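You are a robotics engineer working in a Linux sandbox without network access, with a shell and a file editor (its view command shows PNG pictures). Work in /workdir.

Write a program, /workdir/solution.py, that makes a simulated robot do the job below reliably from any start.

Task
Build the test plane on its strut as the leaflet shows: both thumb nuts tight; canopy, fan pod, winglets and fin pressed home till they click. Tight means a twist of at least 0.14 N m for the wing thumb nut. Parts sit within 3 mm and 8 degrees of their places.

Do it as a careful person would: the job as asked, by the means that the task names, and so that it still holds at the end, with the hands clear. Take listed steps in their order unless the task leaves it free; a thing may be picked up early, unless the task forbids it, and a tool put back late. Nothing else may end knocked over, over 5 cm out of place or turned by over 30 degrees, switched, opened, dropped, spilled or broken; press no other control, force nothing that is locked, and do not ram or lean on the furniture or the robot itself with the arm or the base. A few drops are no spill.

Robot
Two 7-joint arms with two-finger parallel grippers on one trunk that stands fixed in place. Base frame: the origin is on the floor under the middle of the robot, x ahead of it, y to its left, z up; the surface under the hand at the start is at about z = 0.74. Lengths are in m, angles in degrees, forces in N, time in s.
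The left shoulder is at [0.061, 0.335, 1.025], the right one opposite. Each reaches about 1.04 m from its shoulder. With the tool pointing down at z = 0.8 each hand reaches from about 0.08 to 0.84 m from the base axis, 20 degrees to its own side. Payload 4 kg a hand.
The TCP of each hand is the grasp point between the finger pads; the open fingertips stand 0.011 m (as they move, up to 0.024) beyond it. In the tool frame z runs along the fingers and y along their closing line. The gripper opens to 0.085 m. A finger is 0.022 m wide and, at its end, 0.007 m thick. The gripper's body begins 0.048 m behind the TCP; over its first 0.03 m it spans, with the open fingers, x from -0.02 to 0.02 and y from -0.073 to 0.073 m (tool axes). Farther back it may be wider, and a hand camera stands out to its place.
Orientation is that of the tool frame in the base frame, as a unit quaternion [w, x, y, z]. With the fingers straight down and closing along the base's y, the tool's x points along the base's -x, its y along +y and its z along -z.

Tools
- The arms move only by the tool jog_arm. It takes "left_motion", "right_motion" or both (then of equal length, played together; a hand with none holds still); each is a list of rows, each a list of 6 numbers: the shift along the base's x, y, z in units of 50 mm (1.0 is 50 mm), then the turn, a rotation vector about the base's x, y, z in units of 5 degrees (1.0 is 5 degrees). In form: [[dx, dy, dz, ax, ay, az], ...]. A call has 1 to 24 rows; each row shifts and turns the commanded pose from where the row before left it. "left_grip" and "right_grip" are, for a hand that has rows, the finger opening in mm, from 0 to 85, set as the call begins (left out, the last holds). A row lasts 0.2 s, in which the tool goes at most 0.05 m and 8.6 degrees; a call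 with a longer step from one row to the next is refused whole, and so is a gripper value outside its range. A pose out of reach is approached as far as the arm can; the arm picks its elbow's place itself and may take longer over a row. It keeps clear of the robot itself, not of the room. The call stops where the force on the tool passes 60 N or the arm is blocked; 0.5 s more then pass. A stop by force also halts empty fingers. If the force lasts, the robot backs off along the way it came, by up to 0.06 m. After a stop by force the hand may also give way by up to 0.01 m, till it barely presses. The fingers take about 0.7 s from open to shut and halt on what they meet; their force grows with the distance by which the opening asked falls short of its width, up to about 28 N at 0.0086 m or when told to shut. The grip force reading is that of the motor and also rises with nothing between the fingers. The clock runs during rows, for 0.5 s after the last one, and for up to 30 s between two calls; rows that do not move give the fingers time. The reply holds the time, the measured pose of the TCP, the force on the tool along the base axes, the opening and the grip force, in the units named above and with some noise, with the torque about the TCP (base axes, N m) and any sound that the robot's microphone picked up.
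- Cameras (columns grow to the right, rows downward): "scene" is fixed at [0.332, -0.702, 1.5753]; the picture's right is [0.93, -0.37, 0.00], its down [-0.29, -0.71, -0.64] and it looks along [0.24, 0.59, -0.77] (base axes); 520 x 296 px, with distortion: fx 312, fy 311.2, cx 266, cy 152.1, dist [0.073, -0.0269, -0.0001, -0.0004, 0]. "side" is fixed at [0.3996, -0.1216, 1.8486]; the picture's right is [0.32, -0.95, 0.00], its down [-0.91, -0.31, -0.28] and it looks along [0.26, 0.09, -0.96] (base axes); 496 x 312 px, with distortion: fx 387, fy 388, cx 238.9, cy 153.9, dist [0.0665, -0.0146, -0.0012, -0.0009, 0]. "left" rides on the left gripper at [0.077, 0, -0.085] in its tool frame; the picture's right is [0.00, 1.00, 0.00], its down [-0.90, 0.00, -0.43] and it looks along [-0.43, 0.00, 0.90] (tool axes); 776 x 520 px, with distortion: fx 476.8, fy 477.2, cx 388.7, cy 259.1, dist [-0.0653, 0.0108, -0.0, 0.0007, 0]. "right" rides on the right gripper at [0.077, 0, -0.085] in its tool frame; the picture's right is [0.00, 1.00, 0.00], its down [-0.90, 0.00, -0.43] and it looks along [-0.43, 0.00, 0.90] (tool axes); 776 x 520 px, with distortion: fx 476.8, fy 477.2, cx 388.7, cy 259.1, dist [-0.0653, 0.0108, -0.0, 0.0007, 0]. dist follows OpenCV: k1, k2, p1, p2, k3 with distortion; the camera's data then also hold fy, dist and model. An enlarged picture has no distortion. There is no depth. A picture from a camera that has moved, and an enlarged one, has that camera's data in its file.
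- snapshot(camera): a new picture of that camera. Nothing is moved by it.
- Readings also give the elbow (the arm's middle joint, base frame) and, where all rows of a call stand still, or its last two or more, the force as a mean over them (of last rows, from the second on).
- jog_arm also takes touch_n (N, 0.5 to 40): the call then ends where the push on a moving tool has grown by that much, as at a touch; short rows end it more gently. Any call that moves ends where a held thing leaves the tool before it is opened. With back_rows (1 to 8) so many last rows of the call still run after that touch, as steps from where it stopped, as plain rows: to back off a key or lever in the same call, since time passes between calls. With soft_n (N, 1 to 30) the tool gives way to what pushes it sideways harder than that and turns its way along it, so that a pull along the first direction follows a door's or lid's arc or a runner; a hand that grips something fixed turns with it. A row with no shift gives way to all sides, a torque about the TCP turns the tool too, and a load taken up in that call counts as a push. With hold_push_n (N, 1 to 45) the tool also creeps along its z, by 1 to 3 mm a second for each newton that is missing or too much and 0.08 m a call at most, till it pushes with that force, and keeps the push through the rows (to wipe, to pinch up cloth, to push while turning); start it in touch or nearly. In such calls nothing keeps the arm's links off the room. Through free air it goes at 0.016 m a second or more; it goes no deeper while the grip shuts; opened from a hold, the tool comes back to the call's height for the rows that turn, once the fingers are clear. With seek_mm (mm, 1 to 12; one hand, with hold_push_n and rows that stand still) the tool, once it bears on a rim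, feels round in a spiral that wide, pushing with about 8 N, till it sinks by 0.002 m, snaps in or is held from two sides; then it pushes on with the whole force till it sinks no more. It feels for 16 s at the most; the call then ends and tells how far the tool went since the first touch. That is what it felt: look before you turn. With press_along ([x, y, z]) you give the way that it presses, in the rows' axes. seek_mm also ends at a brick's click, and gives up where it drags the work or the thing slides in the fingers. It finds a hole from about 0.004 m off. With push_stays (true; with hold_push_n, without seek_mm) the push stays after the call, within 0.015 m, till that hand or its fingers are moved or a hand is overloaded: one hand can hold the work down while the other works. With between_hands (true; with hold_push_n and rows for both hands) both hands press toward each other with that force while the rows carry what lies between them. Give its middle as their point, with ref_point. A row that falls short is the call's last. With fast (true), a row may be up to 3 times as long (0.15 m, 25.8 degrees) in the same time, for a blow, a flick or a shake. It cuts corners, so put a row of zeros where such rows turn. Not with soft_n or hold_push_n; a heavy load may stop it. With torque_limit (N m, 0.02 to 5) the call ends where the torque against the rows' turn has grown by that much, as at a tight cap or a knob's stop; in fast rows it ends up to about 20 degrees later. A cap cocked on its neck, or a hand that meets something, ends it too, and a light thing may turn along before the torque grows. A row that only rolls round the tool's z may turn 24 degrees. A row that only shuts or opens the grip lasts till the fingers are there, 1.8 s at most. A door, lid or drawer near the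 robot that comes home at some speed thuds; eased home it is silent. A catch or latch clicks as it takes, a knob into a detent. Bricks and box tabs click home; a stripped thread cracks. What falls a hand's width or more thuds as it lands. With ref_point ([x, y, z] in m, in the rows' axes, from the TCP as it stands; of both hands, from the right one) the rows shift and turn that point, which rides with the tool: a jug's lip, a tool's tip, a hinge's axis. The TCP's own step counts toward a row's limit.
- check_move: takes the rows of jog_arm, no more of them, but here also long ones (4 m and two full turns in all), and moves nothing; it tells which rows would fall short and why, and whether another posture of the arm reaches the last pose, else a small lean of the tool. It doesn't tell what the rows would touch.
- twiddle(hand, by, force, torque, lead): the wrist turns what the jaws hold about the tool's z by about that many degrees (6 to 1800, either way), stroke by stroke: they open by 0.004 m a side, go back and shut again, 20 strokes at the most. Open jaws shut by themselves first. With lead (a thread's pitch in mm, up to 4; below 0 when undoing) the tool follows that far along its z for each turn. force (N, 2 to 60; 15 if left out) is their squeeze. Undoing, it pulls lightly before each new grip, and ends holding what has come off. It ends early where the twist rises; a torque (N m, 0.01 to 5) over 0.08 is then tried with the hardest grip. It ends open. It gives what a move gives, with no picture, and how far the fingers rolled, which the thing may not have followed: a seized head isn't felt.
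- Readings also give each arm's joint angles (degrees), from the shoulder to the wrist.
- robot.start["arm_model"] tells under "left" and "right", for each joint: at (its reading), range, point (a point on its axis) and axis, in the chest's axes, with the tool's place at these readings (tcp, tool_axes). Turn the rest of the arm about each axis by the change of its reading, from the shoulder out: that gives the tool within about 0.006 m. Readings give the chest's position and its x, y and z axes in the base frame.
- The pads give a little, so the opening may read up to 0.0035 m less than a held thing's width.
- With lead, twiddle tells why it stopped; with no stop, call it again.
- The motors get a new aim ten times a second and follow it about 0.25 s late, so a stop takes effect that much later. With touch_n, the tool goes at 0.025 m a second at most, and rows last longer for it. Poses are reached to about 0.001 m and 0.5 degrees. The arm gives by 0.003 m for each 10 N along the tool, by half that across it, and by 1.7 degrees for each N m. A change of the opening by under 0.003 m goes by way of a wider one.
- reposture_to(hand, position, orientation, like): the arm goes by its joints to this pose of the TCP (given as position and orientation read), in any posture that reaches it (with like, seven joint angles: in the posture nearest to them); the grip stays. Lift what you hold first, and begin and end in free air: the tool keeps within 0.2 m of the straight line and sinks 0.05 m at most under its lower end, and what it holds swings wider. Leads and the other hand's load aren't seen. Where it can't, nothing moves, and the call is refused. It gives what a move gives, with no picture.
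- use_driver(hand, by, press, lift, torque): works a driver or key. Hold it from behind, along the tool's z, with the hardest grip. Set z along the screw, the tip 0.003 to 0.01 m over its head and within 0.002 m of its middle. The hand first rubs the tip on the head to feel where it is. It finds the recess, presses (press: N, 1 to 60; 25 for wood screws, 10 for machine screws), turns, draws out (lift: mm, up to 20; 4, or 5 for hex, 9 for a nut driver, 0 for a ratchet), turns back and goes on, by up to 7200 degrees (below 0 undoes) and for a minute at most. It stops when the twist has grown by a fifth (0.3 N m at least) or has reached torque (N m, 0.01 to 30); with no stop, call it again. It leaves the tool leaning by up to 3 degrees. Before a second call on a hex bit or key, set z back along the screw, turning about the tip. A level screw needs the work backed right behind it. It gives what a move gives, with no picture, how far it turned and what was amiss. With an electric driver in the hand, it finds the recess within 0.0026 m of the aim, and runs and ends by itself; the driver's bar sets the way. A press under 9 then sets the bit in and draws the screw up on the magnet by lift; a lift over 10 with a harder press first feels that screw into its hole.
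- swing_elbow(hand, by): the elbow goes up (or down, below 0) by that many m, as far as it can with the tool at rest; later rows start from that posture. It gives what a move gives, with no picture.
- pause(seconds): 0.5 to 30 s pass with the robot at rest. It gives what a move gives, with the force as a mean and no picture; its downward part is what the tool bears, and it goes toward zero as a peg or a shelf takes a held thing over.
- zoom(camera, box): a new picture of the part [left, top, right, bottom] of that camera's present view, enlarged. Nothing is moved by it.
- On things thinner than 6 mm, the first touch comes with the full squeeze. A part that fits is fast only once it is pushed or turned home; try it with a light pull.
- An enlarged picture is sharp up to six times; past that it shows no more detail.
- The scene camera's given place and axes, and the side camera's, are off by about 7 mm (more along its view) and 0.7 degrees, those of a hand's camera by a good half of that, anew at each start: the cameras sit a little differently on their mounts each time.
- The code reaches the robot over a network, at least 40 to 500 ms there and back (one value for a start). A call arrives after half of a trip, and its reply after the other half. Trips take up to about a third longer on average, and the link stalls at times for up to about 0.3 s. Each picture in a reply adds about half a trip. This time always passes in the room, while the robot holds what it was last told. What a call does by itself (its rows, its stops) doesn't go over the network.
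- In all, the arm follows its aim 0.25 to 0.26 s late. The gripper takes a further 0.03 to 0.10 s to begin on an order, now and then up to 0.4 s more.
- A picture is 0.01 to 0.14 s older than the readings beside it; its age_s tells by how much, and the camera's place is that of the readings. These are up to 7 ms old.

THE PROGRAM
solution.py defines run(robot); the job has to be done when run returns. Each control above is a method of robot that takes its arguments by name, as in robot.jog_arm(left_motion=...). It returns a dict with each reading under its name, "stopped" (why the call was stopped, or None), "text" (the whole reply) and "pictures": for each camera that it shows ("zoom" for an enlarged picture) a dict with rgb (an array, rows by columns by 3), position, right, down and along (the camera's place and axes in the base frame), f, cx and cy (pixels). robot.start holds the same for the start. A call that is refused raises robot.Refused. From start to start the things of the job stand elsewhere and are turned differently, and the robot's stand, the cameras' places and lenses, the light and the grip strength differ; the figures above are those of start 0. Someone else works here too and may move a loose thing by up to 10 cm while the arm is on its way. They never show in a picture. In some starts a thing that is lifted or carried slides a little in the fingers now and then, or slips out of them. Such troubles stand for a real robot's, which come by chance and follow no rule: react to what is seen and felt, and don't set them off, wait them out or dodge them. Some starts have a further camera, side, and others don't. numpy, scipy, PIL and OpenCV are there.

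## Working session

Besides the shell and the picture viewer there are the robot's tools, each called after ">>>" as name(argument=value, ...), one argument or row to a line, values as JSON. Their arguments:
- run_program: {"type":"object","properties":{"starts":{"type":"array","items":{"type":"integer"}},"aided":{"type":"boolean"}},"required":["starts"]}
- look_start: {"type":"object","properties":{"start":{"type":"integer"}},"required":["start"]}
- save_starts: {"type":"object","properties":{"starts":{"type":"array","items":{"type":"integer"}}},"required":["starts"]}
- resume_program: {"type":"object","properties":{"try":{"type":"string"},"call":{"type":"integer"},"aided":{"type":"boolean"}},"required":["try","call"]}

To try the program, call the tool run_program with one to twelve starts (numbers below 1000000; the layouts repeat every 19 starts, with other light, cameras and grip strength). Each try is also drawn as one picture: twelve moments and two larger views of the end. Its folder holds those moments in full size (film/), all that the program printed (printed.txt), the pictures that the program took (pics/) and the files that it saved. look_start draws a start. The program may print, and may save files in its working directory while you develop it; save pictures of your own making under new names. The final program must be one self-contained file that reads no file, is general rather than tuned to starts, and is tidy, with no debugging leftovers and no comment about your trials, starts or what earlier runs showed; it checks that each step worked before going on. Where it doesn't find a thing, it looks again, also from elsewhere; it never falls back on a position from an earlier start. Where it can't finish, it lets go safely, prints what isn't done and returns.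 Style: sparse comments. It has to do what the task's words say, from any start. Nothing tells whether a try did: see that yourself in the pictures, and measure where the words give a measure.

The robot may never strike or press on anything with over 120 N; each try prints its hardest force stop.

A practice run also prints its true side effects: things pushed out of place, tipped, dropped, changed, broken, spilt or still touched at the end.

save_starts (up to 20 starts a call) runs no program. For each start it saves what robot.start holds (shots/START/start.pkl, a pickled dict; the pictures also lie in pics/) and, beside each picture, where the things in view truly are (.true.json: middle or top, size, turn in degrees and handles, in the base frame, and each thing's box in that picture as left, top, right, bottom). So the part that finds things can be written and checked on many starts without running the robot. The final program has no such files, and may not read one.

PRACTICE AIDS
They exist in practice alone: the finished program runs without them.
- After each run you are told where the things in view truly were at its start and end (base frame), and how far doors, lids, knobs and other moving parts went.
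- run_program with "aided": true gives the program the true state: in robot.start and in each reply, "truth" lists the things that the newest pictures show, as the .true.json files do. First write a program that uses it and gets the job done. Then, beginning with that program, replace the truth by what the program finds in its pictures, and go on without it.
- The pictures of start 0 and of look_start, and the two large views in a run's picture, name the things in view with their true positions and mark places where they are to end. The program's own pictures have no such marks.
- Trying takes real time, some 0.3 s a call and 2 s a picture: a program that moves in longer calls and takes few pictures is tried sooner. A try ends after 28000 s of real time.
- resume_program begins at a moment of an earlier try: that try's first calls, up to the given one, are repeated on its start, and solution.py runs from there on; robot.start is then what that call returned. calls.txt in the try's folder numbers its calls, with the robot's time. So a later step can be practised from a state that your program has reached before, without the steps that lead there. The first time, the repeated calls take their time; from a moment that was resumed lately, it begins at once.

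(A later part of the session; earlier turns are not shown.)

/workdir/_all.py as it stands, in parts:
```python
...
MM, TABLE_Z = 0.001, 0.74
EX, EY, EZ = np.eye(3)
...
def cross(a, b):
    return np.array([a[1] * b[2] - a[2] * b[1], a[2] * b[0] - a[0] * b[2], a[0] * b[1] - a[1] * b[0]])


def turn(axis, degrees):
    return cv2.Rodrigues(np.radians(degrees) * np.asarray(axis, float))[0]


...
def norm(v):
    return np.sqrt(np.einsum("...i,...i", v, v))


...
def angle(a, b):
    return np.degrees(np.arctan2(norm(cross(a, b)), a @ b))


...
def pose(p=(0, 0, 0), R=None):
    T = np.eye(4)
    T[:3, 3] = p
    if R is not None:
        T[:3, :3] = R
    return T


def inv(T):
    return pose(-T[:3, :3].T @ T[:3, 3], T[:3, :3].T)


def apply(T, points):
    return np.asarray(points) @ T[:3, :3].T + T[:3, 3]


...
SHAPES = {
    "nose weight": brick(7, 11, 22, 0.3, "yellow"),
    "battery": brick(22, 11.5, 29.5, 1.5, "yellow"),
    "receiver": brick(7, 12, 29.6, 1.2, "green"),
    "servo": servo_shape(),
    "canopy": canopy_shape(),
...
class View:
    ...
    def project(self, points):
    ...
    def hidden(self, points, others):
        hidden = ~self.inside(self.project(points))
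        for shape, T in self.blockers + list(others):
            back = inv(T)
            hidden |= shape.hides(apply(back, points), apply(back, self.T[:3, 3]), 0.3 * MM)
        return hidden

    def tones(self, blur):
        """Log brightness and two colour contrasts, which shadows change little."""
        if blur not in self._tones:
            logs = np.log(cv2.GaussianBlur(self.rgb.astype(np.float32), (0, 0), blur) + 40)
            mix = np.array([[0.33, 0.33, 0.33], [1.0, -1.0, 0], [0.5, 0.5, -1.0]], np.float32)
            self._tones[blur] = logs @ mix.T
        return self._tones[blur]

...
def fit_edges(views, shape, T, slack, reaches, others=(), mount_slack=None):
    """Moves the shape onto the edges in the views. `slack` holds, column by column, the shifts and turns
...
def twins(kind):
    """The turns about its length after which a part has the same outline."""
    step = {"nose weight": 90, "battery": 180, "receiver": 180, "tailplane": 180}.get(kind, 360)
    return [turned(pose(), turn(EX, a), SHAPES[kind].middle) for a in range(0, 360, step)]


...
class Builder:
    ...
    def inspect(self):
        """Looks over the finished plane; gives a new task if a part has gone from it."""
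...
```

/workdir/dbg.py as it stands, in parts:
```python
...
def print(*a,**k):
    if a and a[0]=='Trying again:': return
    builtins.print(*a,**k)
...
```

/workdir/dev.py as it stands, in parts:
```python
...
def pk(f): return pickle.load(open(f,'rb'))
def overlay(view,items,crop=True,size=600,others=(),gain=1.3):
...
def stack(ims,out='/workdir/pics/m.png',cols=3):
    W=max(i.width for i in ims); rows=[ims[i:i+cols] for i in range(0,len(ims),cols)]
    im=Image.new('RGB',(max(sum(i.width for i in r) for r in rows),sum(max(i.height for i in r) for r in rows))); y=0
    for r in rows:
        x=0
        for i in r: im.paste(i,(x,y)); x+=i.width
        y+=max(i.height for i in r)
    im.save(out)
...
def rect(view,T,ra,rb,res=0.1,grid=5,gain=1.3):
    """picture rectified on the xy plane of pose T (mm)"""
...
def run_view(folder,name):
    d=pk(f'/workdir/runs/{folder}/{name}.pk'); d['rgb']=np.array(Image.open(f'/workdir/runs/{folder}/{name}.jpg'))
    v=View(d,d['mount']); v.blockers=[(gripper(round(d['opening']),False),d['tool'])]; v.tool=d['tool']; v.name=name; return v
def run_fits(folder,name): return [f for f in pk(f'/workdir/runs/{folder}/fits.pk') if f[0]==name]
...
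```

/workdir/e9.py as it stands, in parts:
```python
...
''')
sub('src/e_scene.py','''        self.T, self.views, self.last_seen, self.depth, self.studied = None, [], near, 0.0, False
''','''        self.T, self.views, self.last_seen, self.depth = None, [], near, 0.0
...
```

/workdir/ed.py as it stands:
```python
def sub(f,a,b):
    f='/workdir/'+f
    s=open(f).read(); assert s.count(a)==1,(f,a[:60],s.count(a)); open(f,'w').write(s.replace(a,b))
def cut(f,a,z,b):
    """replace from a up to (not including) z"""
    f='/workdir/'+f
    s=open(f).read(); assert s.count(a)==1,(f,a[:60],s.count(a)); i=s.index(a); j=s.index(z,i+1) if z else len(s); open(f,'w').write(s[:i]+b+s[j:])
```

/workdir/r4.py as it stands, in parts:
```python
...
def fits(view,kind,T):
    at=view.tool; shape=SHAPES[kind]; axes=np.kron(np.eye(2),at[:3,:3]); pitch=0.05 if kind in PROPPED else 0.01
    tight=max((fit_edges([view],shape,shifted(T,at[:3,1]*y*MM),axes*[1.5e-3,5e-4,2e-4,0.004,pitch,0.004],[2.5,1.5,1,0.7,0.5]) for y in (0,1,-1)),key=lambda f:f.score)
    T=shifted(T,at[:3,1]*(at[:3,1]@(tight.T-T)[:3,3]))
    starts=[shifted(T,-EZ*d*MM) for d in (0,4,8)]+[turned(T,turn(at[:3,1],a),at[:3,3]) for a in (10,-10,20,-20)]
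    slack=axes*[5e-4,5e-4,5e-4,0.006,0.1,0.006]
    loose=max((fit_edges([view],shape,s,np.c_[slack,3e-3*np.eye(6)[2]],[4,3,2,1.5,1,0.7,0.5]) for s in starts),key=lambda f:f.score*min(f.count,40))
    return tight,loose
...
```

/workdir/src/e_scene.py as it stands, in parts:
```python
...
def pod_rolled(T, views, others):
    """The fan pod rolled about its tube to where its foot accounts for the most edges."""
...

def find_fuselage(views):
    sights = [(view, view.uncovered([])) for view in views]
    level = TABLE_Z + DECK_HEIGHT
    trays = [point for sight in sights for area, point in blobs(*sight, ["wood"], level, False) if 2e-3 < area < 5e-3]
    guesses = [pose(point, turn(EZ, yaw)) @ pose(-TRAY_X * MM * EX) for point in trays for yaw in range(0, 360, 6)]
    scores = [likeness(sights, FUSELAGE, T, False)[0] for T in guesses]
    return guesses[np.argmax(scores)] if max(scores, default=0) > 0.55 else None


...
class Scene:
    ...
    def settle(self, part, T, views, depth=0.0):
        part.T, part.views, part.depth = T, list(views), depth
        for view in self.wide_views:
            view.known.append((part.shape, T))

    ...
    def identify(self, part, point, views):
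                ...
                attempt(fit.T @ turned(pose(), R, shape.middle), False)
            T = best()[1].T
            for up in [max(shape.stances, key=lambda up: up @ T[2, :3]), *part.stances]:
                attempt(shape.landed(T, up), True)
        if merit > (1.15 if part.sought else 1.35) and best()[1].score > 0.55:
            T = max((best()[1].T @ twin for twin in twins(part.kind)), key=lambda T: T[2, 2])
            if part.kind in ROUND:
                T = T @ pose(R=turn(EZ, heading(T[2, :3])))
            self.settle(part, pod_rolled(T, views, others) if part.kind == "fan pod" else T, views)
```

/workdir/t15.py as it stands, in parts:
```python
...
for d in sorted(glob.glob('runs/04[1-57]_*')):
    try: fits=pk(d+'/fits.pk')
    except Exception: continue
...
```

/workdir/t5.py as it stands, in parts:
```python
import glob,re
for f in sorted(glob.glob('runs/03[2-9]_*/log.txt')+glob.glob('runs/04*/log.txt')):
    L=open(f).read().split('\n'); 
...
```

View /workdir/pics/m.png

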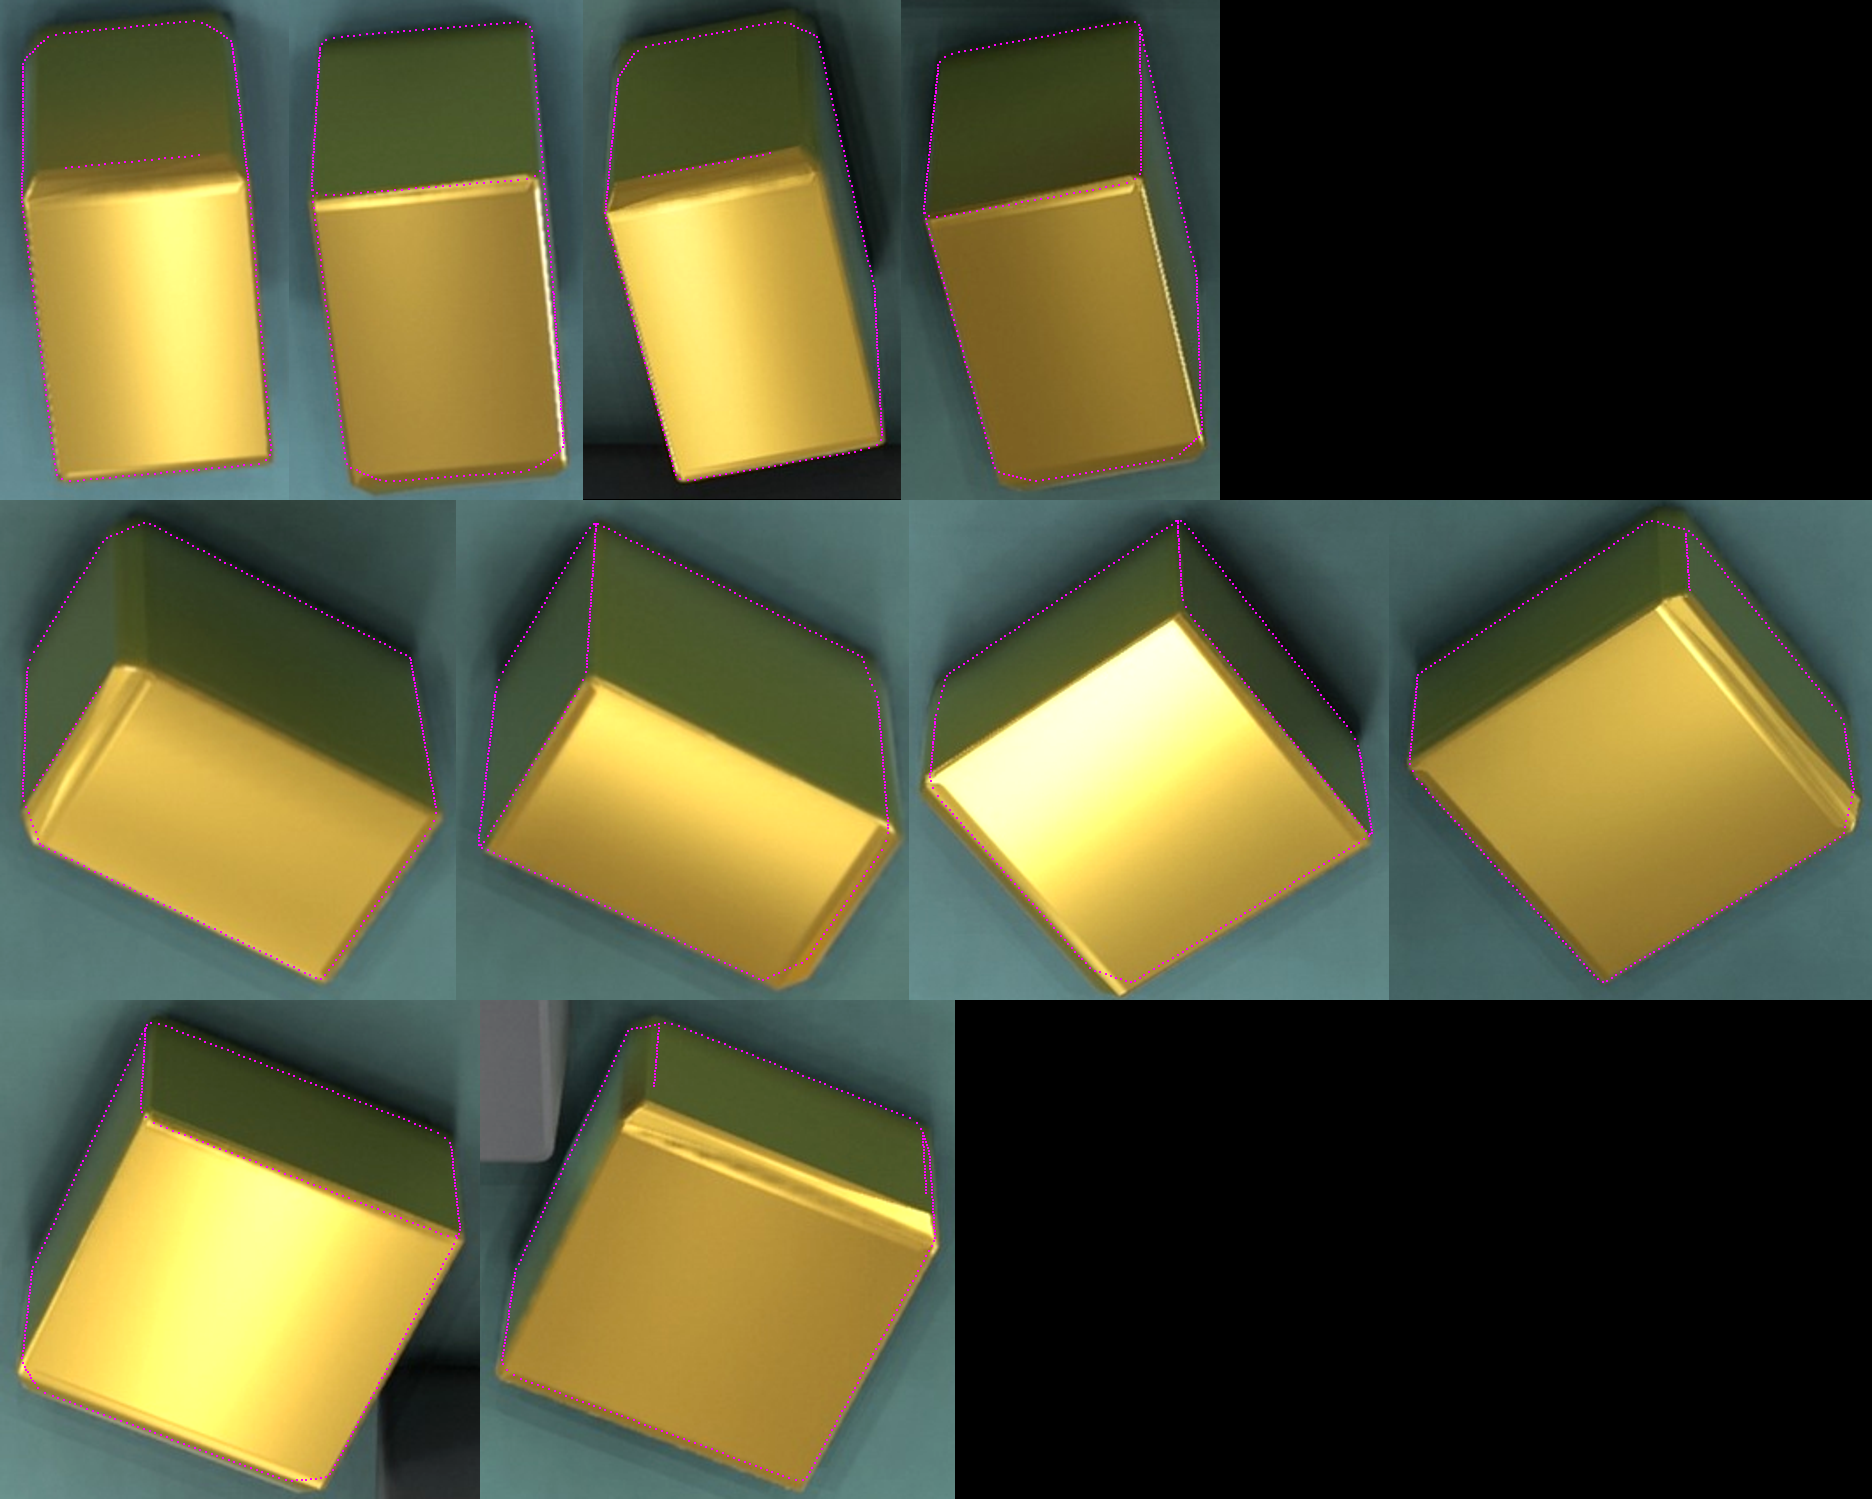

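```bash
cd /workdir && cat > t17.py <<'E'
from t16 import *
S=SHAPES['nose weight']
def profile(v,T,way):
    R=T[:3,:3]; half=np.array([7,11,11])*MM
    k=np.argmax(np.abs(T[2,:3])); up=np.eye(3)[k]*np.sign(T[2,k])
    across=cross(up,way)
    along=np.arange(4,12.5,0.1)*MM
    P=S.middle+up*half+along[:,None,None]*way+np.linspace(-4.5,4.5,30)[:,None]*MM*across
    g=v.project(apply(T,P)).astype(np.float32)
    t=cv2.remap(v.tones(0.7),g[...,0],g[...,1],cv2.INTER_LINEAR)
    t=t.reshape(len(along),3,10,3).mean(2)
    return along[2:-2]/MM, norm(t[4:]-t[:-4]).mean(1)
def runs(v,T,others,th):
    T=fit_edges([v],S,T,[1e-3,1e-3,2e-4,0.005,0.005,0.03],[1.5,1,0.7,0.5],others).T
    out=[]
    for tw in twins('nose weight'):
        way=-tw[:3,2]
        if abs(T[2,:3]@way)>0.7: out.append(None); continue
        a,s=profile(v,T,way); out.append([round(float(a[np.argmax(np.r_[s[:-1],9]>t)]),1) for t in th])
    return out
if __name__=='__main__':
  for folder,views,T,others,tilt in cases:
    for v in views: print(folder,tilt,*runs(v,T,others,(0.015,0.025,0.04)))
E
python3 t17.py
```

```text
035_start59 0 None [9.5, 10.4, 10.5] None [10.0, 10.1, 10.2]
035_start59 0 None [10.1, 10.2, 10.4] None [9.8, 10.4, 10.4]
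036_start59 0 None [10.3, 10.3, 10.4] None [10.1, 10.2, 10.3]
036_start59 0 None [10.3, 10.3, 10.4] None [10.3, 10.4, 10.4]
037_start70 0 None [10.3, 10.4, 10.4] None [9.5, 10.1, 10.1]
037_start70 0 None [10.4, 10.5, 10.5] None [10.2, 10.4, 10.5]
038_start77 0 None [10.5, 10.6, 10.6] None [10.3, 10.3, 10.3]
038_start77 0 None [11.1, 11.6, 11.6] None [9.2, 9.3, 9.3]
038_start79 0 None [10.3, 11.7, 11.8] None [9.0, 9.1, 9.2]
038_start79 0 None [10.2, 10.3, 10.3] None [9.3, 9.7, 10.4]
042_start91 0 None [10.0, 10.0, 10.1] None [10.5, 10.5, 10.6]
042_start91 0 None [10.1, 10.2, 10.4] None [9.9, 10.3, 10.3]
042_start91 0 None [10.3, 10.4, 10.4] None [10.2, 10.2, 10.3]
042_start91 0 None [10.0, 10.4, 10.4] None [10.1, 10.1, 10.1]
043_start101 90 None [9.7, 9.8, 9.9] None [8.9, 9.0, 9.3]
043_start101 90 None [9.5, 9.6, 9.7] None [8.9, 9.0, 9.1]
043_start104 0 None [10.1, 10.1, 10.2] None [10.3, 10.5, 10.5]
043_start104 0 None [10.1, 10.3, 10.3] None [10.3, 10.4, 10.5]
043_start106 0 None [10.5, 10.5, 10.6] None [10.3, 10.4, 10.4]
043_start106 0 None [10.1, 10.5, 10.5] None [10.2, 10.3, 10.3]
044_start108 90 None [9.7, 9.8, 9.9] None [8.7, 9.0, 9.1]
044_start108 90 None [9.4, 9.4, 9.5] None [8.8, 9.1, 9.2]
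045_start102 90 None [9.8, 9.9, 10.0] None [8.9, 8.9, 9.0]
045_start102 90 None [9.5, 9.6, 9.7] None [8.8, 8.9, 9.0]
045_start121 0 None [10.2, 10.3, 10.3] None [10.4, 10.5, 10.6]
045_start121 0 None [8.8, 8.8, 8.9] None [11.8, 11.9, 12.0]
047_start125 0 None [10.3, 10.4, 10.4] None [10.4, 10.4, 10.5]
047_start125 0 None [10.3, 10.4, 10.4] None [10.3, 10.3, 10.4]
047_start125 0 None [10.5, 10.5, 10.5] None [10.2, 10.3, 10.3]
047_start125 0 None [10.3, 10.4, 10.4] None [10.3, 10.4, 10.4]
047_start131 90 [4.2, 9.7, 10.3] [9.5, 9.6, 9.7] [4.2, 4.2, 10.2] [9.0, 9.1, 9.2]
047_start131 90 [9.9, 10.1, 10.2] [9.5, 9.8, 9.9] [9.8, 10.3, 10.4] [8.7, 8.7, 8.8]
049_start134 90 [4.2, 10.3, 10.3] [9.4, 9.4, 9.6] [4.2, 4.2, 10.5] [9.1, 9.2, 9.2]
049_start134 90 [10.3, 10.4, 10.4] [9.5, 9.6, 9.8] [10.3, 10.4, 10.5] [8.7, 8.8, 8.9]
```

```bash
cd /workdir && cat > t17.py <<'E'
from t16 import *
S=SHAPES['nose weight']
def rim_width(view, T, up, way):
    """On the nose weight's upper face: how wide a band of lit brass lies beyond its smooth middle (mm)."""
    shape = SHAPES["nose weight"]
    half = shape.corners.max(0) - shape.middle
    along, across = np.arange(-5, 3, 0.1)[:, None, None] * MM, np.linspace(-4, 4, 30)[:, None] * MM
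    grid = view.project(apply(T, shape.middle + (up + way) * half + along * way + across * cross(up, way)))
    tones = cv2.remap(view.tones(0.7), grid.astype(np.float32), None, cv2.INTER_LINEAR).mean(1)
    lit = np.argmax(tones[:, 1] < (tones[:10, 1].mean() + tones[:, 1].min()) / 2)
    bent = np.argmax(norm(tones[8:] - 2 * tones[4:-4] + tones[:-8]) > 0.025) + 8
    return (lit - bent) / 10
def bands(v,T):
    k=np.argmax(np.abs(T[2,:3])); up=np.eye(3)[k]*np.sign(T[2,k])
    return [rim_width(v,T,up,way) for way in np.r_[np.eye(3),-np.eye(3)] if not way@up]
if __name__=='__main__':
  for folder,views,T,others,tilt in cases:
    b=np.array([bands(v,T) for v in views]); print(folder,tilt,b.mean(0),*b)
E
python3 t17.py
```

```text
035_start59 0 [0.55 0.85 0.65 0.65] [0.6 0.8 0.5 0.8] [0.5 0.9 0.8 0.5]
036_start59 0 [0.5  0.55 0.45 0.6 ] [0.5 0.5 0.4 0.7] [0.5 0.6 0.5 0.5]
037_start70 0 [0.65 0.7  0.75 0.5 ] [0.7 0.8 0.6 0.5] [0.6 0.6 0.9 0.5]
038_start77 0 [0.9  0.7  0.7  0.65] [1.2 0.9 0.7 0.6] [0.6 0.5 0.7 0.7]
038_start79 0 [0.2  0.7  0.55 1.1 ] [0.  0.5 0.6 0.9] [0.4 0.9 0.5 1.3]
042_start91 0 [0.65 0.75 0.65 0.85] [0.5 0.6 0.8 0.8] [0.8 0.9 0.5 0.9]
042_start91 0 [0.6  1.   0.95 0.75] [0.7 1.  0.9 0.6] [0.5 1.  1.  0.9]
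043_start101 90 [0.6  1.25 1.   2.35] [0.4 1.  1.4 3. ] [0.8 1.5 0.6 1.7]
043_start104 0 [0.85 0.65 0.65 0.7 ] [0.6 0.6 0.6 0.7] [1.1 0.7 0.7 0.7]
043_start106 0 [0.95 0.85 0.65 0.65] [1.4 0.8 0.6 0.5] [0.5 0.9 0.7 0.8]
044_start108 90 [0.75 1.55 0.65 2.25] [0.7 1.3 0.7 2.9] [0.8 1.8 0.6 1.6]
045_start102 90 [0.75 1.3  0.85 2.55] [0.7 1.1 1.  2.7] [0.8 1.5 0.7 2.4]
045_start121 0 [0.6  0.65 0.6  0.6 ] [0.5 0.6 0.7 0.7] [0.7 0.7 0.5 0.5]
047_start125 0 [1.   0.8  0.65 0.6 ] [1.4 1.  0.6 0.5] [0.6 0.6 0.7 0.7]
047_start125 0 [0.7  0.7  0.85 0.8 ] [0.6 0.6 1.2 1. ] [0.8 0.8 0.5 0.6]
047_start131 90 [1.45 1.05 2.35 1.  ] [1.4 1.5 1.8 1.2] [1.5 0.6 2.9 0.8]
049_start134 90 [1.5  0.65 2.6  0.7 ] [1.8 0.7 1.9 0.7] [1.2 0.6 3.3 0.7]
```

```bash
cd /workdir && python3 - <<'E'
from ed import *
sub('src/e_scene.py','''def find_fuselage(views):''','''def weight_rolled(T, views, others):
    """The nose weight turned so that its bevelled foot is where its upper face has the widest bright rim."""
    shape, axes = SHAPES["nose weight"], np.r_[np.eye(3), -np.eye(3)]
    up, errors = max(axes, key=lambda axis: axis @ T[2, :3]), np.array([0, 0.3, 0.3, 0.3])
    along, across = np.arange(-5, 3, 0.1)[:, None, None] * MM, np.linspace(-4, 4, 30)[:, None] * MM
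    for view, way in itertools.product(views, axes[axes @ up == 0]):
        edge = shape.middle + (up + way) * (shape.corners.max(0) - shape.middle)
        points, eye = apply(T, edge + along * way + across * cross(up, way)), apply(inv(T), view.T[:3, 3]) - edge
        if view.hidden(points[50], others).any() or angle(eye, up) > 60:
            continue
        tones = cv2.remap(view.tones(0.7), view.project(points).astype(np.float32), None, cv2.INTER_LINEAR).mean(1)
        dull = np.argmax(tones[:, 1] < (tones[:10, 1].mean() + tones[:, 1].min()) / 2)
        rim = (dull - np.argmax(norm(tones[8:] - 2 * tones[4:-4] + tones[:-8]) > 0.025) - 8) / 10
        for i, top in enumerate(twin[:3, 2].round() for twin in twins("nose weight")):
            bevel = (1 + 1.2 * (eye @ way) / (eye @ up)) * (top @ (up + way) < 0)
            errors[i] += min((rim - 0.75 - 0.65 * abs(top @ way) - bevel) ** 2, 1.5)
    return T @ twins("nose weight")[errors.argmin()]


def find_fuselage(views):''')
sub('src/e_scene.py','''            self.settle(part, pod_rolled(T, views, others) if part.kind == "fan pod" else T, views)''','''            rolled = {"fan pod": pod_rolled, "nose weight": weight_rolled}.get(part.kind)
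            self.settle(part, rolled(T, views, others) if rolled else T, views)''')
E
cat > t17.py <<'E'
from t16 import *
import inspect
src=inspect.getsource(weight_rolled).replace('return T @ twins("nose weight")[errors.argmin()]','return errors'); exec(src)
for folder,views,T,others,tilt in cases:
    print(folder,tilt,np.round(weight_rolled(T,views,others),1),*[np.round(weight_rolled(T,[v],others),1) for v in views])
out=[]
for d in sorted(glob.glob('runs/04*')):
    try: fits=pk(d+'/fits.pk')
    except Exception: continue
    for name,kind,T0,T1,who in fits:
        if kind=='nose weight' and who=='check':
            tr=[t for t in pk(f'{d}/{name}.pk')['truth'] or [] if t['name']=='nose weight']
            if tr and norm(np.array(tr[0]['centre'])-apply(T1,SHAPES[kind].middle))<0.004:
                e=weight_rolled(T1,[run_view(d[5:],name)],[]); out.append((round(float(e[1:].min()-e[0]),2),d[5:],name,tr[0]['tilt']))
print(len(out),sorted(out)[:16])
E
python3 t17.py
```

```text
035_start59 0 [0.2 3.7 8.2 3.9] [0.1 1.4 4.4 2.2] [0.2 2.7 4.1 2. ]
036_start59 0 [0.5 4.5 8.6 5. ] [0.2 2.  4.5 2.8] [0.2 2.7 4.5 2.5]
037_start70 0 [0.2 4.9 7.8 4.4] [0.1 2.6 4.2 2.2] [0.1 2.5 3.9 2.5]
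038_start77 0 [0.3 4.7 7.4 4.6] [0.2 2.6 3.6 2.3] [0.1 2.3 4.1 2.6]
038_start79 0 [0.5 2.  6.  0.9] [0.  0.3 1.4 0.3] [0.5 2.  4.9 0.8]
042_start91 0 [0.2 3.7 7.9 3.4] [0.1 1.9 4.2 2.5] [0.1 2.1 4.  1.2]
042_start91 0 [0.3 3.3 7.  3.6] [0.1 2.5 3.9 1.8] [0.2 1.2 3.4 2.1]
043_start101 90 [3.6 4.3 5.6 1.1] [2.1 2.7 2.3 1. ] [1.5 1.9 3.7 0.3]
043_start104 0 [0.2 4.1 7.4 3.9] [0.1 1.9 4.3 2.5] [0.1 2.4 3.4 1.8]
043_start106 0 [0.6 4.7 7.  4.4] [0.5 3.1 3.6 2.6] [0.1 2.  3.7 2.1]
044_start108 90 [3.7 3.5 5.6 0.5] [1.8 1.9 2.7 0.3] [1.8 1.9 3.2 0.5]
045_start102 90 [3.8 5.  5.5 0.7] [1.7 2.6 2.4 0.5] [2.1 2.7 3.4 0.5]
045_start121 0 [0.2 4.2 8.5 4.3] [0.1 1.8 4.3 2.5] [0.1 2.7 4.4 2. ]
047_start125 0 [0.6 5.1 6.9 4.6] [0.6 3.1 3.1 2.4] [0.1 2.3 4.1 2.5]
047_start125 0 [0.4 4.4 7.2 4.6] [0.3 2.2 3.4 2.7] [0.1 2.5 4.1 2.2]
047_start131 90 [6.  4.4 7.1 1.1] [1.8 2.7 3.4 1.1] [4.2 2.  4.  0.4]
049_start134 90 [8.3 3.7 8.4 0.7] [4.4 2.  4.7 0.5] [3.8 2.  4.  0.4]
92 [(-2.85, '047_start131', 'v079', 90), (-1.86, '043_start101', 'v065', 90), (-1.57, '044_start108', 'v066', 90), (-1.25, '049_start139', 'v044', 0), (-1.07, '049_start134', 'v067', 90), (-1.05, '045_start102', 'v069', 90), (-0.99, '044_start113', 'v044', 0), (-0.84, '042_start95', 'v044', 0), (-0.82, '042_start96', 'v044', 0), (-0.8, '047_start131', 'v063', 90), (-0.78, '041_start85', 'v056', 0), (-0.76, '049_start134', 'v044', 0), (-0.74, '047_start131', 'v044', 0), (-0.73, '049_start138', 'v057', 0), (-0.6, '049_start135', 'v048', 0), (-0.58, '041_start82', 'v058', 0)]
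```

```bash
cd /workdir && cat > t18.py <<'E'
from dev import *
import inspect
src=inspect.getsource(weight_rolled).replace('return T @ twins("nose weight")[errors.argmin()]','return errors').replace('        for i, top in','        print("   ",way,rim,dull,round(float((eye @ way) / (eye @ up)),2),round(view.f[0]/norm(eye)/1000,1))\n        for i, top in'); exec(src)
ims=[]
for d,n in [('049_start139','v044'),('044_start113','v044'),('042_start95','v044'),('042_start96','v044'),('041_start85','v056'),('049_start134','v044')]:
    f=[f for f in run_fits(d,n) if f[1]=='nose weight'][0]; v=run_view(d,n); print(d,weight_rolled(f[3],[v],[])); ims.append(overlay(v,[(SHAPES['nose weight'],f[3])],size=400,gain=1))
stack(ims)
E
python3 t18.py
```

```text
    [1. 0. 0.] 1.6 52 -0.02 7.4
    [0. 1. 0.] 1.3 51 -0.41 7.2
    [-1. -0. -0.] 0.7 51 -0.06 7.4
    [-0. -1. -0.] 2.1 52 0.29 7.5
049_start139 [2.5275     1.87797628 1.27888767 1.4528314 ]
    [1. 0. 0.] 4.4 52 0.12 7.4
    [0. 1. 0.] 3.3 52 -0.08 7.4
    [-1. -0. -0.] 1.6 52 -0.19 7.4
    [-0. -1. -0.] 2.8 52 -0.04 7.4
044_start113 [5.2225     5.01141899 4.52333054 4.22768089]
    [1. 0. 0.] 1.1 51 -0.07 7.2
    [0. 1. 0.] 2.0 52 -0.94 6.9
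    [-1. -0. -0.] 0.7 52 -0.02 7.2
    [-0. -1. -0.] 1.2 53 0.78 7.5
042_start95 [1.8275     0.99220313 4.65900679 2.285     ]
    [1. 0. 0.] 1.2 53 -0.04 7.3
    [0. 1. 0.] 1.2 52 -0.23 7.3
    [-1. -0. -0.] 1.2 52 -0.04 7.3
    [-0. -1. -0.] 1.8 52 0.1 7.4
042_start96 [1.71       1.72910679 0.89166156 1.2713411 ]
    [1. 0. 0.] 1.8 53 0.42 5.9
    [0. 1. 0.] 0.7 52 -0.08 5.8
    [-1. -0. -0.] 2.5 51 -0.5 5.7
    [-0. -1. -0.] 1.8 52 -0.05 5.8
041_start85 [3.7075     4.5625     2.92296004 3.68631434]
    [1. 0. 0.] 0.9 53 -0.04 7.4
    [0. 1. 0.] 2.4 52 -0.23 7.3
    [-1. -0. -0.] 1.1 52 -0.03 7.4
    [-0. -1. -0.] 0.8 53 0.12 7.4
049_start134 [1.6475     0.88329047 3.37398442 2.945     ]
```

View /workdir/pics/m.png

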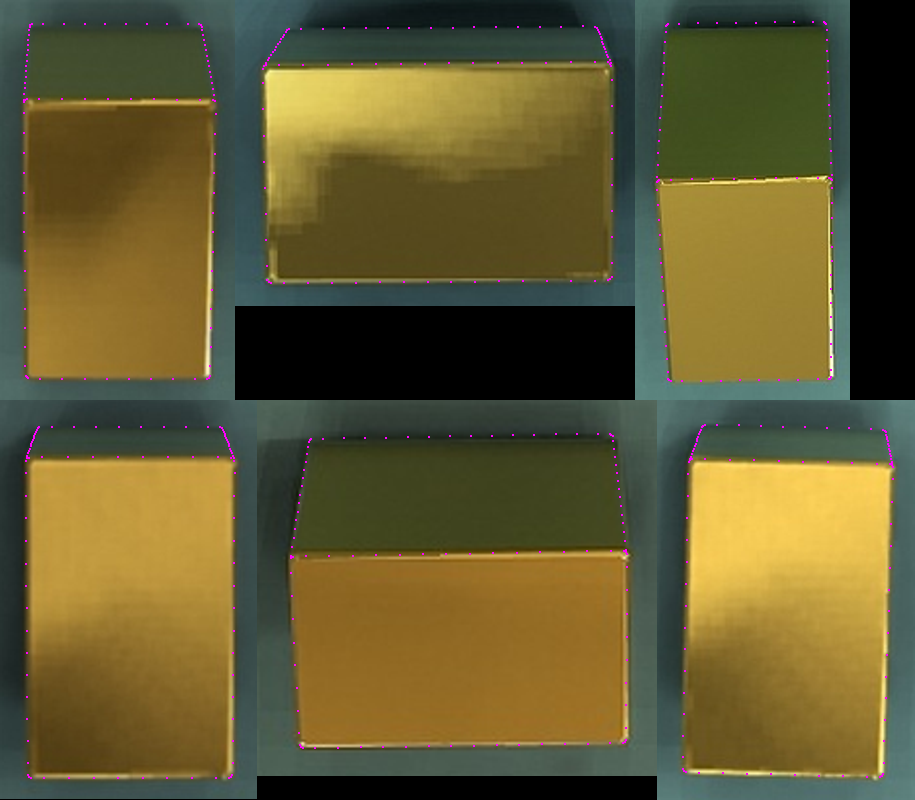

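```bash
cd /workdir && cat > t17.py <<'E'
from t16 import *
import inspect
checks=[]
for d in sorted(glob.glob('runs/04*')):
    try: fits=pk(d+'/fits.pk')
    except Exception: continue
    for name,kind,T0,T1,who in fits:
        if kind=='nose weight' and who=='check':
            tr=[t for t in pk(f'{d}/{name}.pk')['truth'] or [] if t['name']=='nose weight']
            if tr and norm(np.array(tr[0]['centre'])-apply(T1,SHAPES[kind].middle))<0.004: checks.append((d,name,T1,run_view(d[5:],name),tr[0]['tilt']))
src0=inspect.getsource(weight_rolled).replace('return T @ twins("nose weight")[errors.argmin()]','return errors')
for th,base in ((0.035,0.7),(0.05,0.65),(0.07,0.6)):
  exec(src0.replace('0.025',str(th)).replace('0.75',str(base))); print(th)
  res=[(tilt,weight_rolled(T,views,others)) for folder,views,T,others,tilt in cases]
  print('  upright',sorted(round(float(e[1:].min()-e[0]),1) for t,e in res if not t))
  print('  rolled',[np.round(e,1) for t,e in res if t])
  out=[]
  for d,name,T,v,tilt in checks:
    e=weight_rolled(T,[v],[]); out.append((round(float(e[1:].min()-e[0]),2),int(e.argmin()),tilt))
  print('  ',sorted(out)[:18],[o for o in out if o[2]])
E
python3 t17.py
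```

```text
0.035
  upright [0.3, 3.5, 3.7, 3.8, 3.8, 3.8, 3.8, 4.0, 4.0, 4.1, 4.1, 4.2]
  rolled [array([3. , 3.8, 6.3, 0.7]), array([3.7, 3.5, 6.1, 0.5]), array([3.6, 4.9, 5.7, 0.6]), array([6. , 4.9, 7. , 1.2]), array([8. , 3.8, 8.2, 0.7])]
   [(-2.61, 3, 90), (-1.65, 3, 90), (-1.39, 3, 90), (-1.33, 3, 90), (-1.3, 3, 90), (-1.27, 3, 90), (-1.18, 1, 0), (-0.78, 3, 0), (-0.63, 1, 0), (-0.54, 3, 90), (-0.47, 1, 0), (-0.36, 1, 0), (-0.32, 1, 0), (-0.29, 3, 0), (-0.12, 3, 0), (-0.02, 1, 0), (0.18, 0, 0), (0.27, 0, 0)] [(-1.27, 3, 90), (-1.39, 3, 90), (-1.3, 3, 90), (-1.33, 3, 90), (-0.54, 3, 90), (-2.61, 3, 90), (-1.65, 3, 90)]
0.05
  upright [1.7, 3.6, 3.6, 3.6, 3.7, 3.9, 4.0, 4.0, 4.0, 4.0, 4.1, 4.2]
  rolled [array([2.8, 3.8, 6.3, 0.6]), array([3.5, 3.5, 5.6, 0.4]), array([3.6, 4.5, 5.5, 0.5]), array([6.8, 4.8, 7.4, 1. ]), array([8. , 3.9, 8. , 0.6])]
   [(-2.37, 3, 90), (-2.1, 3, 90), (-1.83, 3, 90), (-1.36, 3, 90), (-1.36, 3, 90), (-1.35, 3, 90), (-1.19, 1, 0), (-0.58, 1, 0), (-0.36, 1, 0), (-0.29, 3, 90), (0.43, 0, 0), (0.46, 0, 0), (0.66, 0, 0), (0.67, 0, 0), (0.79, 0, 0), (0.81, 0, 0), (0.81, 0, 0), (0.82, 0, 0)] [(-1.35, 3, 90), (-1.36, 3, 90), (-1.36, 3, 90), (-2.1, 3, 90), (-1.83, 3, 90), (-2.37, 3, 90), (-0.29, 3, 90)]
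0.07
  upright [1.7, 3.6, 3.7, 3.7, 3.8, 3.8, 3.8, 3.9, 3.9, 3.9, 4.0, 4.1]
  rolled [array([3. , 3.8, 6.3, 0.6]), array([3.4, 3.5, 6.4, 0.4]), array([3.5, 4.5, 5.2, 0.5]), array([6.9, 4.6, 7.5, 0.9]), array([7.9, 3.9, 7.9, 0.6])]
   [(-2.48, 3, 90), (-2.02, 3, 90), (-1.98, 3, 90), (-1.4, 3, 90), (-1.3, 1, 0), (-1.21, 3, 90), (-1.04, 3, 90), (-0.22, 3, 90), (0.12, 0, 0), (0.43, 0, 0), (0.79, 0, 0), (0.8, 0, 0), (0.96, 0, 0), (0.97, 0, 0), (1.07, 0, 0), (1.07, 0, 0), (1.27, 0, 0), (1.34, 0, 0)] [(-1.4, 3, 90), (-1.04, 3, 90), (-1.21, 3, 90), (-1.98, 3, 90), (-2.02, 3, 90), (-2.48, 3, 90), (-0.22, 3, 90)]
```

```bash
cd /workdir && python3 - <<'E'
from ed import *
sub('src/e_scene.py','''    up, errors = max(axes, key=lambda axis: axis @ T[2, :3]), np.array([0, 0.3, 0.3, 0.3])
''','''    up = max(axes, key=lambda axis: axis @ T[2, :3])
    errors = np.array([-0.8 * up[2], 0, 0, 0])
''')
sub('src/e_scene.py','> 0.025) - 8) / 10','> 0.07) - 8) / 10')
sub('src/e_scene.py','(rim - 0.75 - 0.65','(rim - 0.6 - 0.65')
E
grep -H "FOUND tailplane" runs/*/log.txt | cut -c1-220
```

```text
runs/035_start65/log.txt:== FOUND tailplane [571.  362.9 750.3] up [0.36 0.   0.93] tilt 21 score 0.89 alike 0.97 6.2s true ([0.571, 0.363, 0.75], -112.0, 21)
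runs/035_start65/log.txt:== FOUND tailplane [569.6 364.3 750.6] up [ 0.38 -0.    0.93] tilt 22 score 0.89 alike 0.97 8.6s true ([0.569, 0.364, 0.75], -100.0, 22)
runs/035_start65/log.txt:== FOUND tailplane [494.1 386.9 743.8] up [0. 0. 1.] tilt 0 score 0.98 alike 0.95 7.0s true ([0.494, 0.387, 0.742], -101.0, 0)
runs/036_start67/log.txt:== FOUND tailplane [555.  472.2 743. ] up [-0.  0.  1.] tilt 0 score 0.96 alike 0.96 5.7s true ([0.556, 0.473, 0.742], -75.0, 0)
runs/036_start67/log.txt:== FOUND tailplane [716.3 -87.7 742.7] up [ 0. -0.  1.] tilt 0 score 0.87 alike 0.96 7.2s true ([0.717, -0.087, 0.742], 173.0, 180)
runs/037_start65/log.txt:== FOUND tailplane [574.4 360.2 743. ] up [0. 0. 1.] tilt 0 score 0.91 alike 0.95 4.8s true ([0.574, 0.36, 0.742], -109.0, 0)
runs/037_start65/log.txt:== FOUND tailplane [380.1  -0.5 743.1] up [ 0. -0.  1.] tilt 0 score 0.93 alike 0.96 5.6s true ([0.38, 0.0, 0.742], -58.0, 0)
runs/038_start78/log.txt:== FOUND tailplane [411.   95.7 742.4] up [-0.  0.  1.] tilt 0 score 0.86 alike 0.95 5.6s true ([0.411, 0.095, 0.742], 143.0, 180)
runs/038_start80/log.txt:== FOUND tailplane [737.2 331.5 743.2] up [0. 0. 1.] tilt 0 score 0.95 alike 0.81 5.1s true ([0.737, 0.331, 0.742], -98.0, 0)
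runs/038_start80/log.txt:== FOUND tailplane [498.8  48.3 760.2] up [1. 0. 0.] tilt 90 score 0.78 alike 0.97 5.3s true ([0.499, 0.048, 0.76], -32.0, 90)
runs/038_start80/log.txt:== FOUND tailplane [515.   38.  743.1] up [-0. -0.  1.] tilt 0 score 0.94 alike 0.96 5.7s true ([0.515, 0.038, 0.742], 132.0, 0)
runs/039_start27/log.txt:== FOUND tailplane [480.4 386.8 743.1] up [0. 0. 1.] tilt 0 score 0.97 alike 0.96 4.8s true ([0.48, 0.387, 0.742], -98.0, 0)
runs/039_start27/log.txt:== FOUND tailplane [501.5 -48.1 742.8] up [-0.  0.  1.] tilt 0 score 0.93 alike 0.96 5.3s true ([0.502, -0.048, 0.742], 113.0, 0)
runs/039_start27/log.txt:== FOUND tailplane [480.1 -60.3 749. ] up [0.   0.1  0.99] tilt 6 score 0.86 alike 0.96 5.1s true ([0.48, -0.06, 0.749], 32.0, 6)
runs/039_start27/log.txt:== FOUND tailplane [ 803.1 -161.8  742.8] up [0. 0. 1.] tilt 0 score 0.92 alike 0.96 5.7s true ([0.803, -0.162, 0.742], 90.0, 0)
runs/039_start59/log.txt:== FOUND tailplane [661.  721.2 742.8] up [ 0. -0.  1.] tilt 0 score 0.91 alike 0.95 5.4s true ([0.661, 0.722, 0.742], -53.0, 0)
runs/039_start65/log.txt:== FOUND tailplane [476.7 376.5 742.9] up [ 0. -0.  1.] tilt 0 score 0.98 alike 0.95 4.8s true ([0.477, 0.377, 0.742], -90.0, 0)
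runs/039_start78/log.txt:== FOUND tailplane [623.7 733.3 742.9] up [-0. -0.  1.] tilt 0 score 0.89 alike 0.95 5.2s true ([0.624, 0.733, 0.742], -65.0, 0)
runs/040_start27/log.txt:== FOUND tailplane [477.9 387.8 743.2] up [ 0. -0.  1.] tilt 0 score 0.96 alike 0.96 5.0s true ([0.478, 0.388, 0.742], -99.0, 0)
runs/040_start27/log.txt:== FOUND tailplane [477.9 389.1 743. ] up [0. 0. 1.] tilt 0 score 0.97 alike 0.96 4.8s true ([0.478, 0.389, 0.742], -99.0, 0)
runs/040_start27/log.txt:== FOUND tailplane [477.3 388.9 743.4] up [0. 0. 1.] tilt 0 score 0.97 alike 0.95 5.1s true ([0.477, 0.389, 0.742], -99.0, 0)
runs/040_start27/log.txt:== FOUND tailplane [478.  388.6 743.4] up [-0. -0.  1.] tilt 0 score 0.97 alike 0.95 7.0s true ([0.478, 0.389, 0.742], -99.0, 0)
runs/041_start89/log.txt:== FOUND tailplane [805.4 298.1 742.8] up [ 0. -0.  1.] tilt 0 score 0.91 alike 0.95 5.3s true ([0.806, 0.299, 0.742], -115.0, 0)
runs/042_start97/log.txt:== FOUND tailplane [665.3 754.9 742.6] up [-0.  0.  1.] tilt 0 score 0.92 alike 0.95 5.4s true ([0.666, 0.755, 0.742], -79.0, 0)
runs/043_start103/log.txt:== FOUND tailplane [474.6 380.8 742.8] up [-0.  0.  1.] tilt 0 score 0.96 alike 0.95 5.2s true ([0.475, 0.381, 0.742], -93.0, 0)
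runs/045_start102/log.txt:== FOUND tailplane [ 517.7 -220.8  742.3] up [0. 0. 1.] tilt 0 score 0.69 alike 0.97 5.4s true ([0.518, -0.221, 0.742], -168.0, 0)
runs/045_start116/log.txt:== FOUND tailplane [665.1 710.7 742.7] up [-0.  0.  1.] tilt 0 score 0.63 alike 0.95 5.3s true ([0.665, 0.711, 0.742], -37.0, 0)
runs/045_start122/log.txt:== FOUND tailplane [526.7 366.6 743.4] up [ 0. -0.  1.] tilt 0 score 0.93 alike 0.96 4.8s true ([0.527, 0.366, 0.742], -96.0, 0)
runs/047_start125/log.txt:== FOUND tailplane [694.9 371.5 749.8] up [-0.22  0.08  0.97] tilt 14 score 0.90 alike 0.96 3.9s true ([0.695, 0.371, 0.749], -10.0, 15)
runs/049_start135/log.txt:== FOUND tailplane [746.6 784.6 742.5] up [ 0. -0.  1.] tilt 0 score 0.94 alike 0.96 4.3s true ([0.747, 0.784, 0.742], -69.0, 0)
runs/049_start140/log.txt:== FOUND tailplane [481.7 -25.5 742.5] up [-0. -0.  1.] tilt 0 score 0.93 alike 0.97 3.7s true ([0.482, -0.026, 0.742], -179.0, 0)
```

```bash
cd /workdir && cat > t18.py <<'E'
from dev import *
ims=[]
for f in sorted(glob.glob('runs/036_start67/ident*.pk')+glob.glob('runs/038_start78/ident*.pk')+glob.glob('runs/049_start140/ident*.pk')):
    d=pk(f)
    if d['kind']!='tailplane' or d['T'] is None: continue
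    folder=f.split('/')[1]
    for n in d['views']:
        v=run_view(folder,n); tr=[t for t in pk(f'runs/{folder}/{n}.pk')['truth'] or [] if t['name']=='tailplane']; print(folder,n,tr[0]['tilt'],np.round(apply(inv(d['T']),v.T[:3,3]),2))
        ims.append(rect(v,d['T']@pose([0,0,4.5*MM],turn(EZ,90)),(-68,68),(-26,26),0.14,1000,1.1))
stack(ims,cols=2)
E
python3 t18.py
```

```text
036_start67 v170 0 [ 0.12 -0.03  0.23]
036_start67 v175 0 [-0.12  0.03  0.23]
036_start67 v201 180 [-0.05  0.11  0.23]
036_start67 v205 180 [ 0.01 -0.12  0.22]
038_start78 v251 180 [-0.07  0.1   0.22]
038_start78 v256 180 [ 0.07 -0.1   0.22]
049_start140 v213 0 [0.   0.12 0.22]
049_start140 v218 0 [-0.   -0.12  0.22]
```

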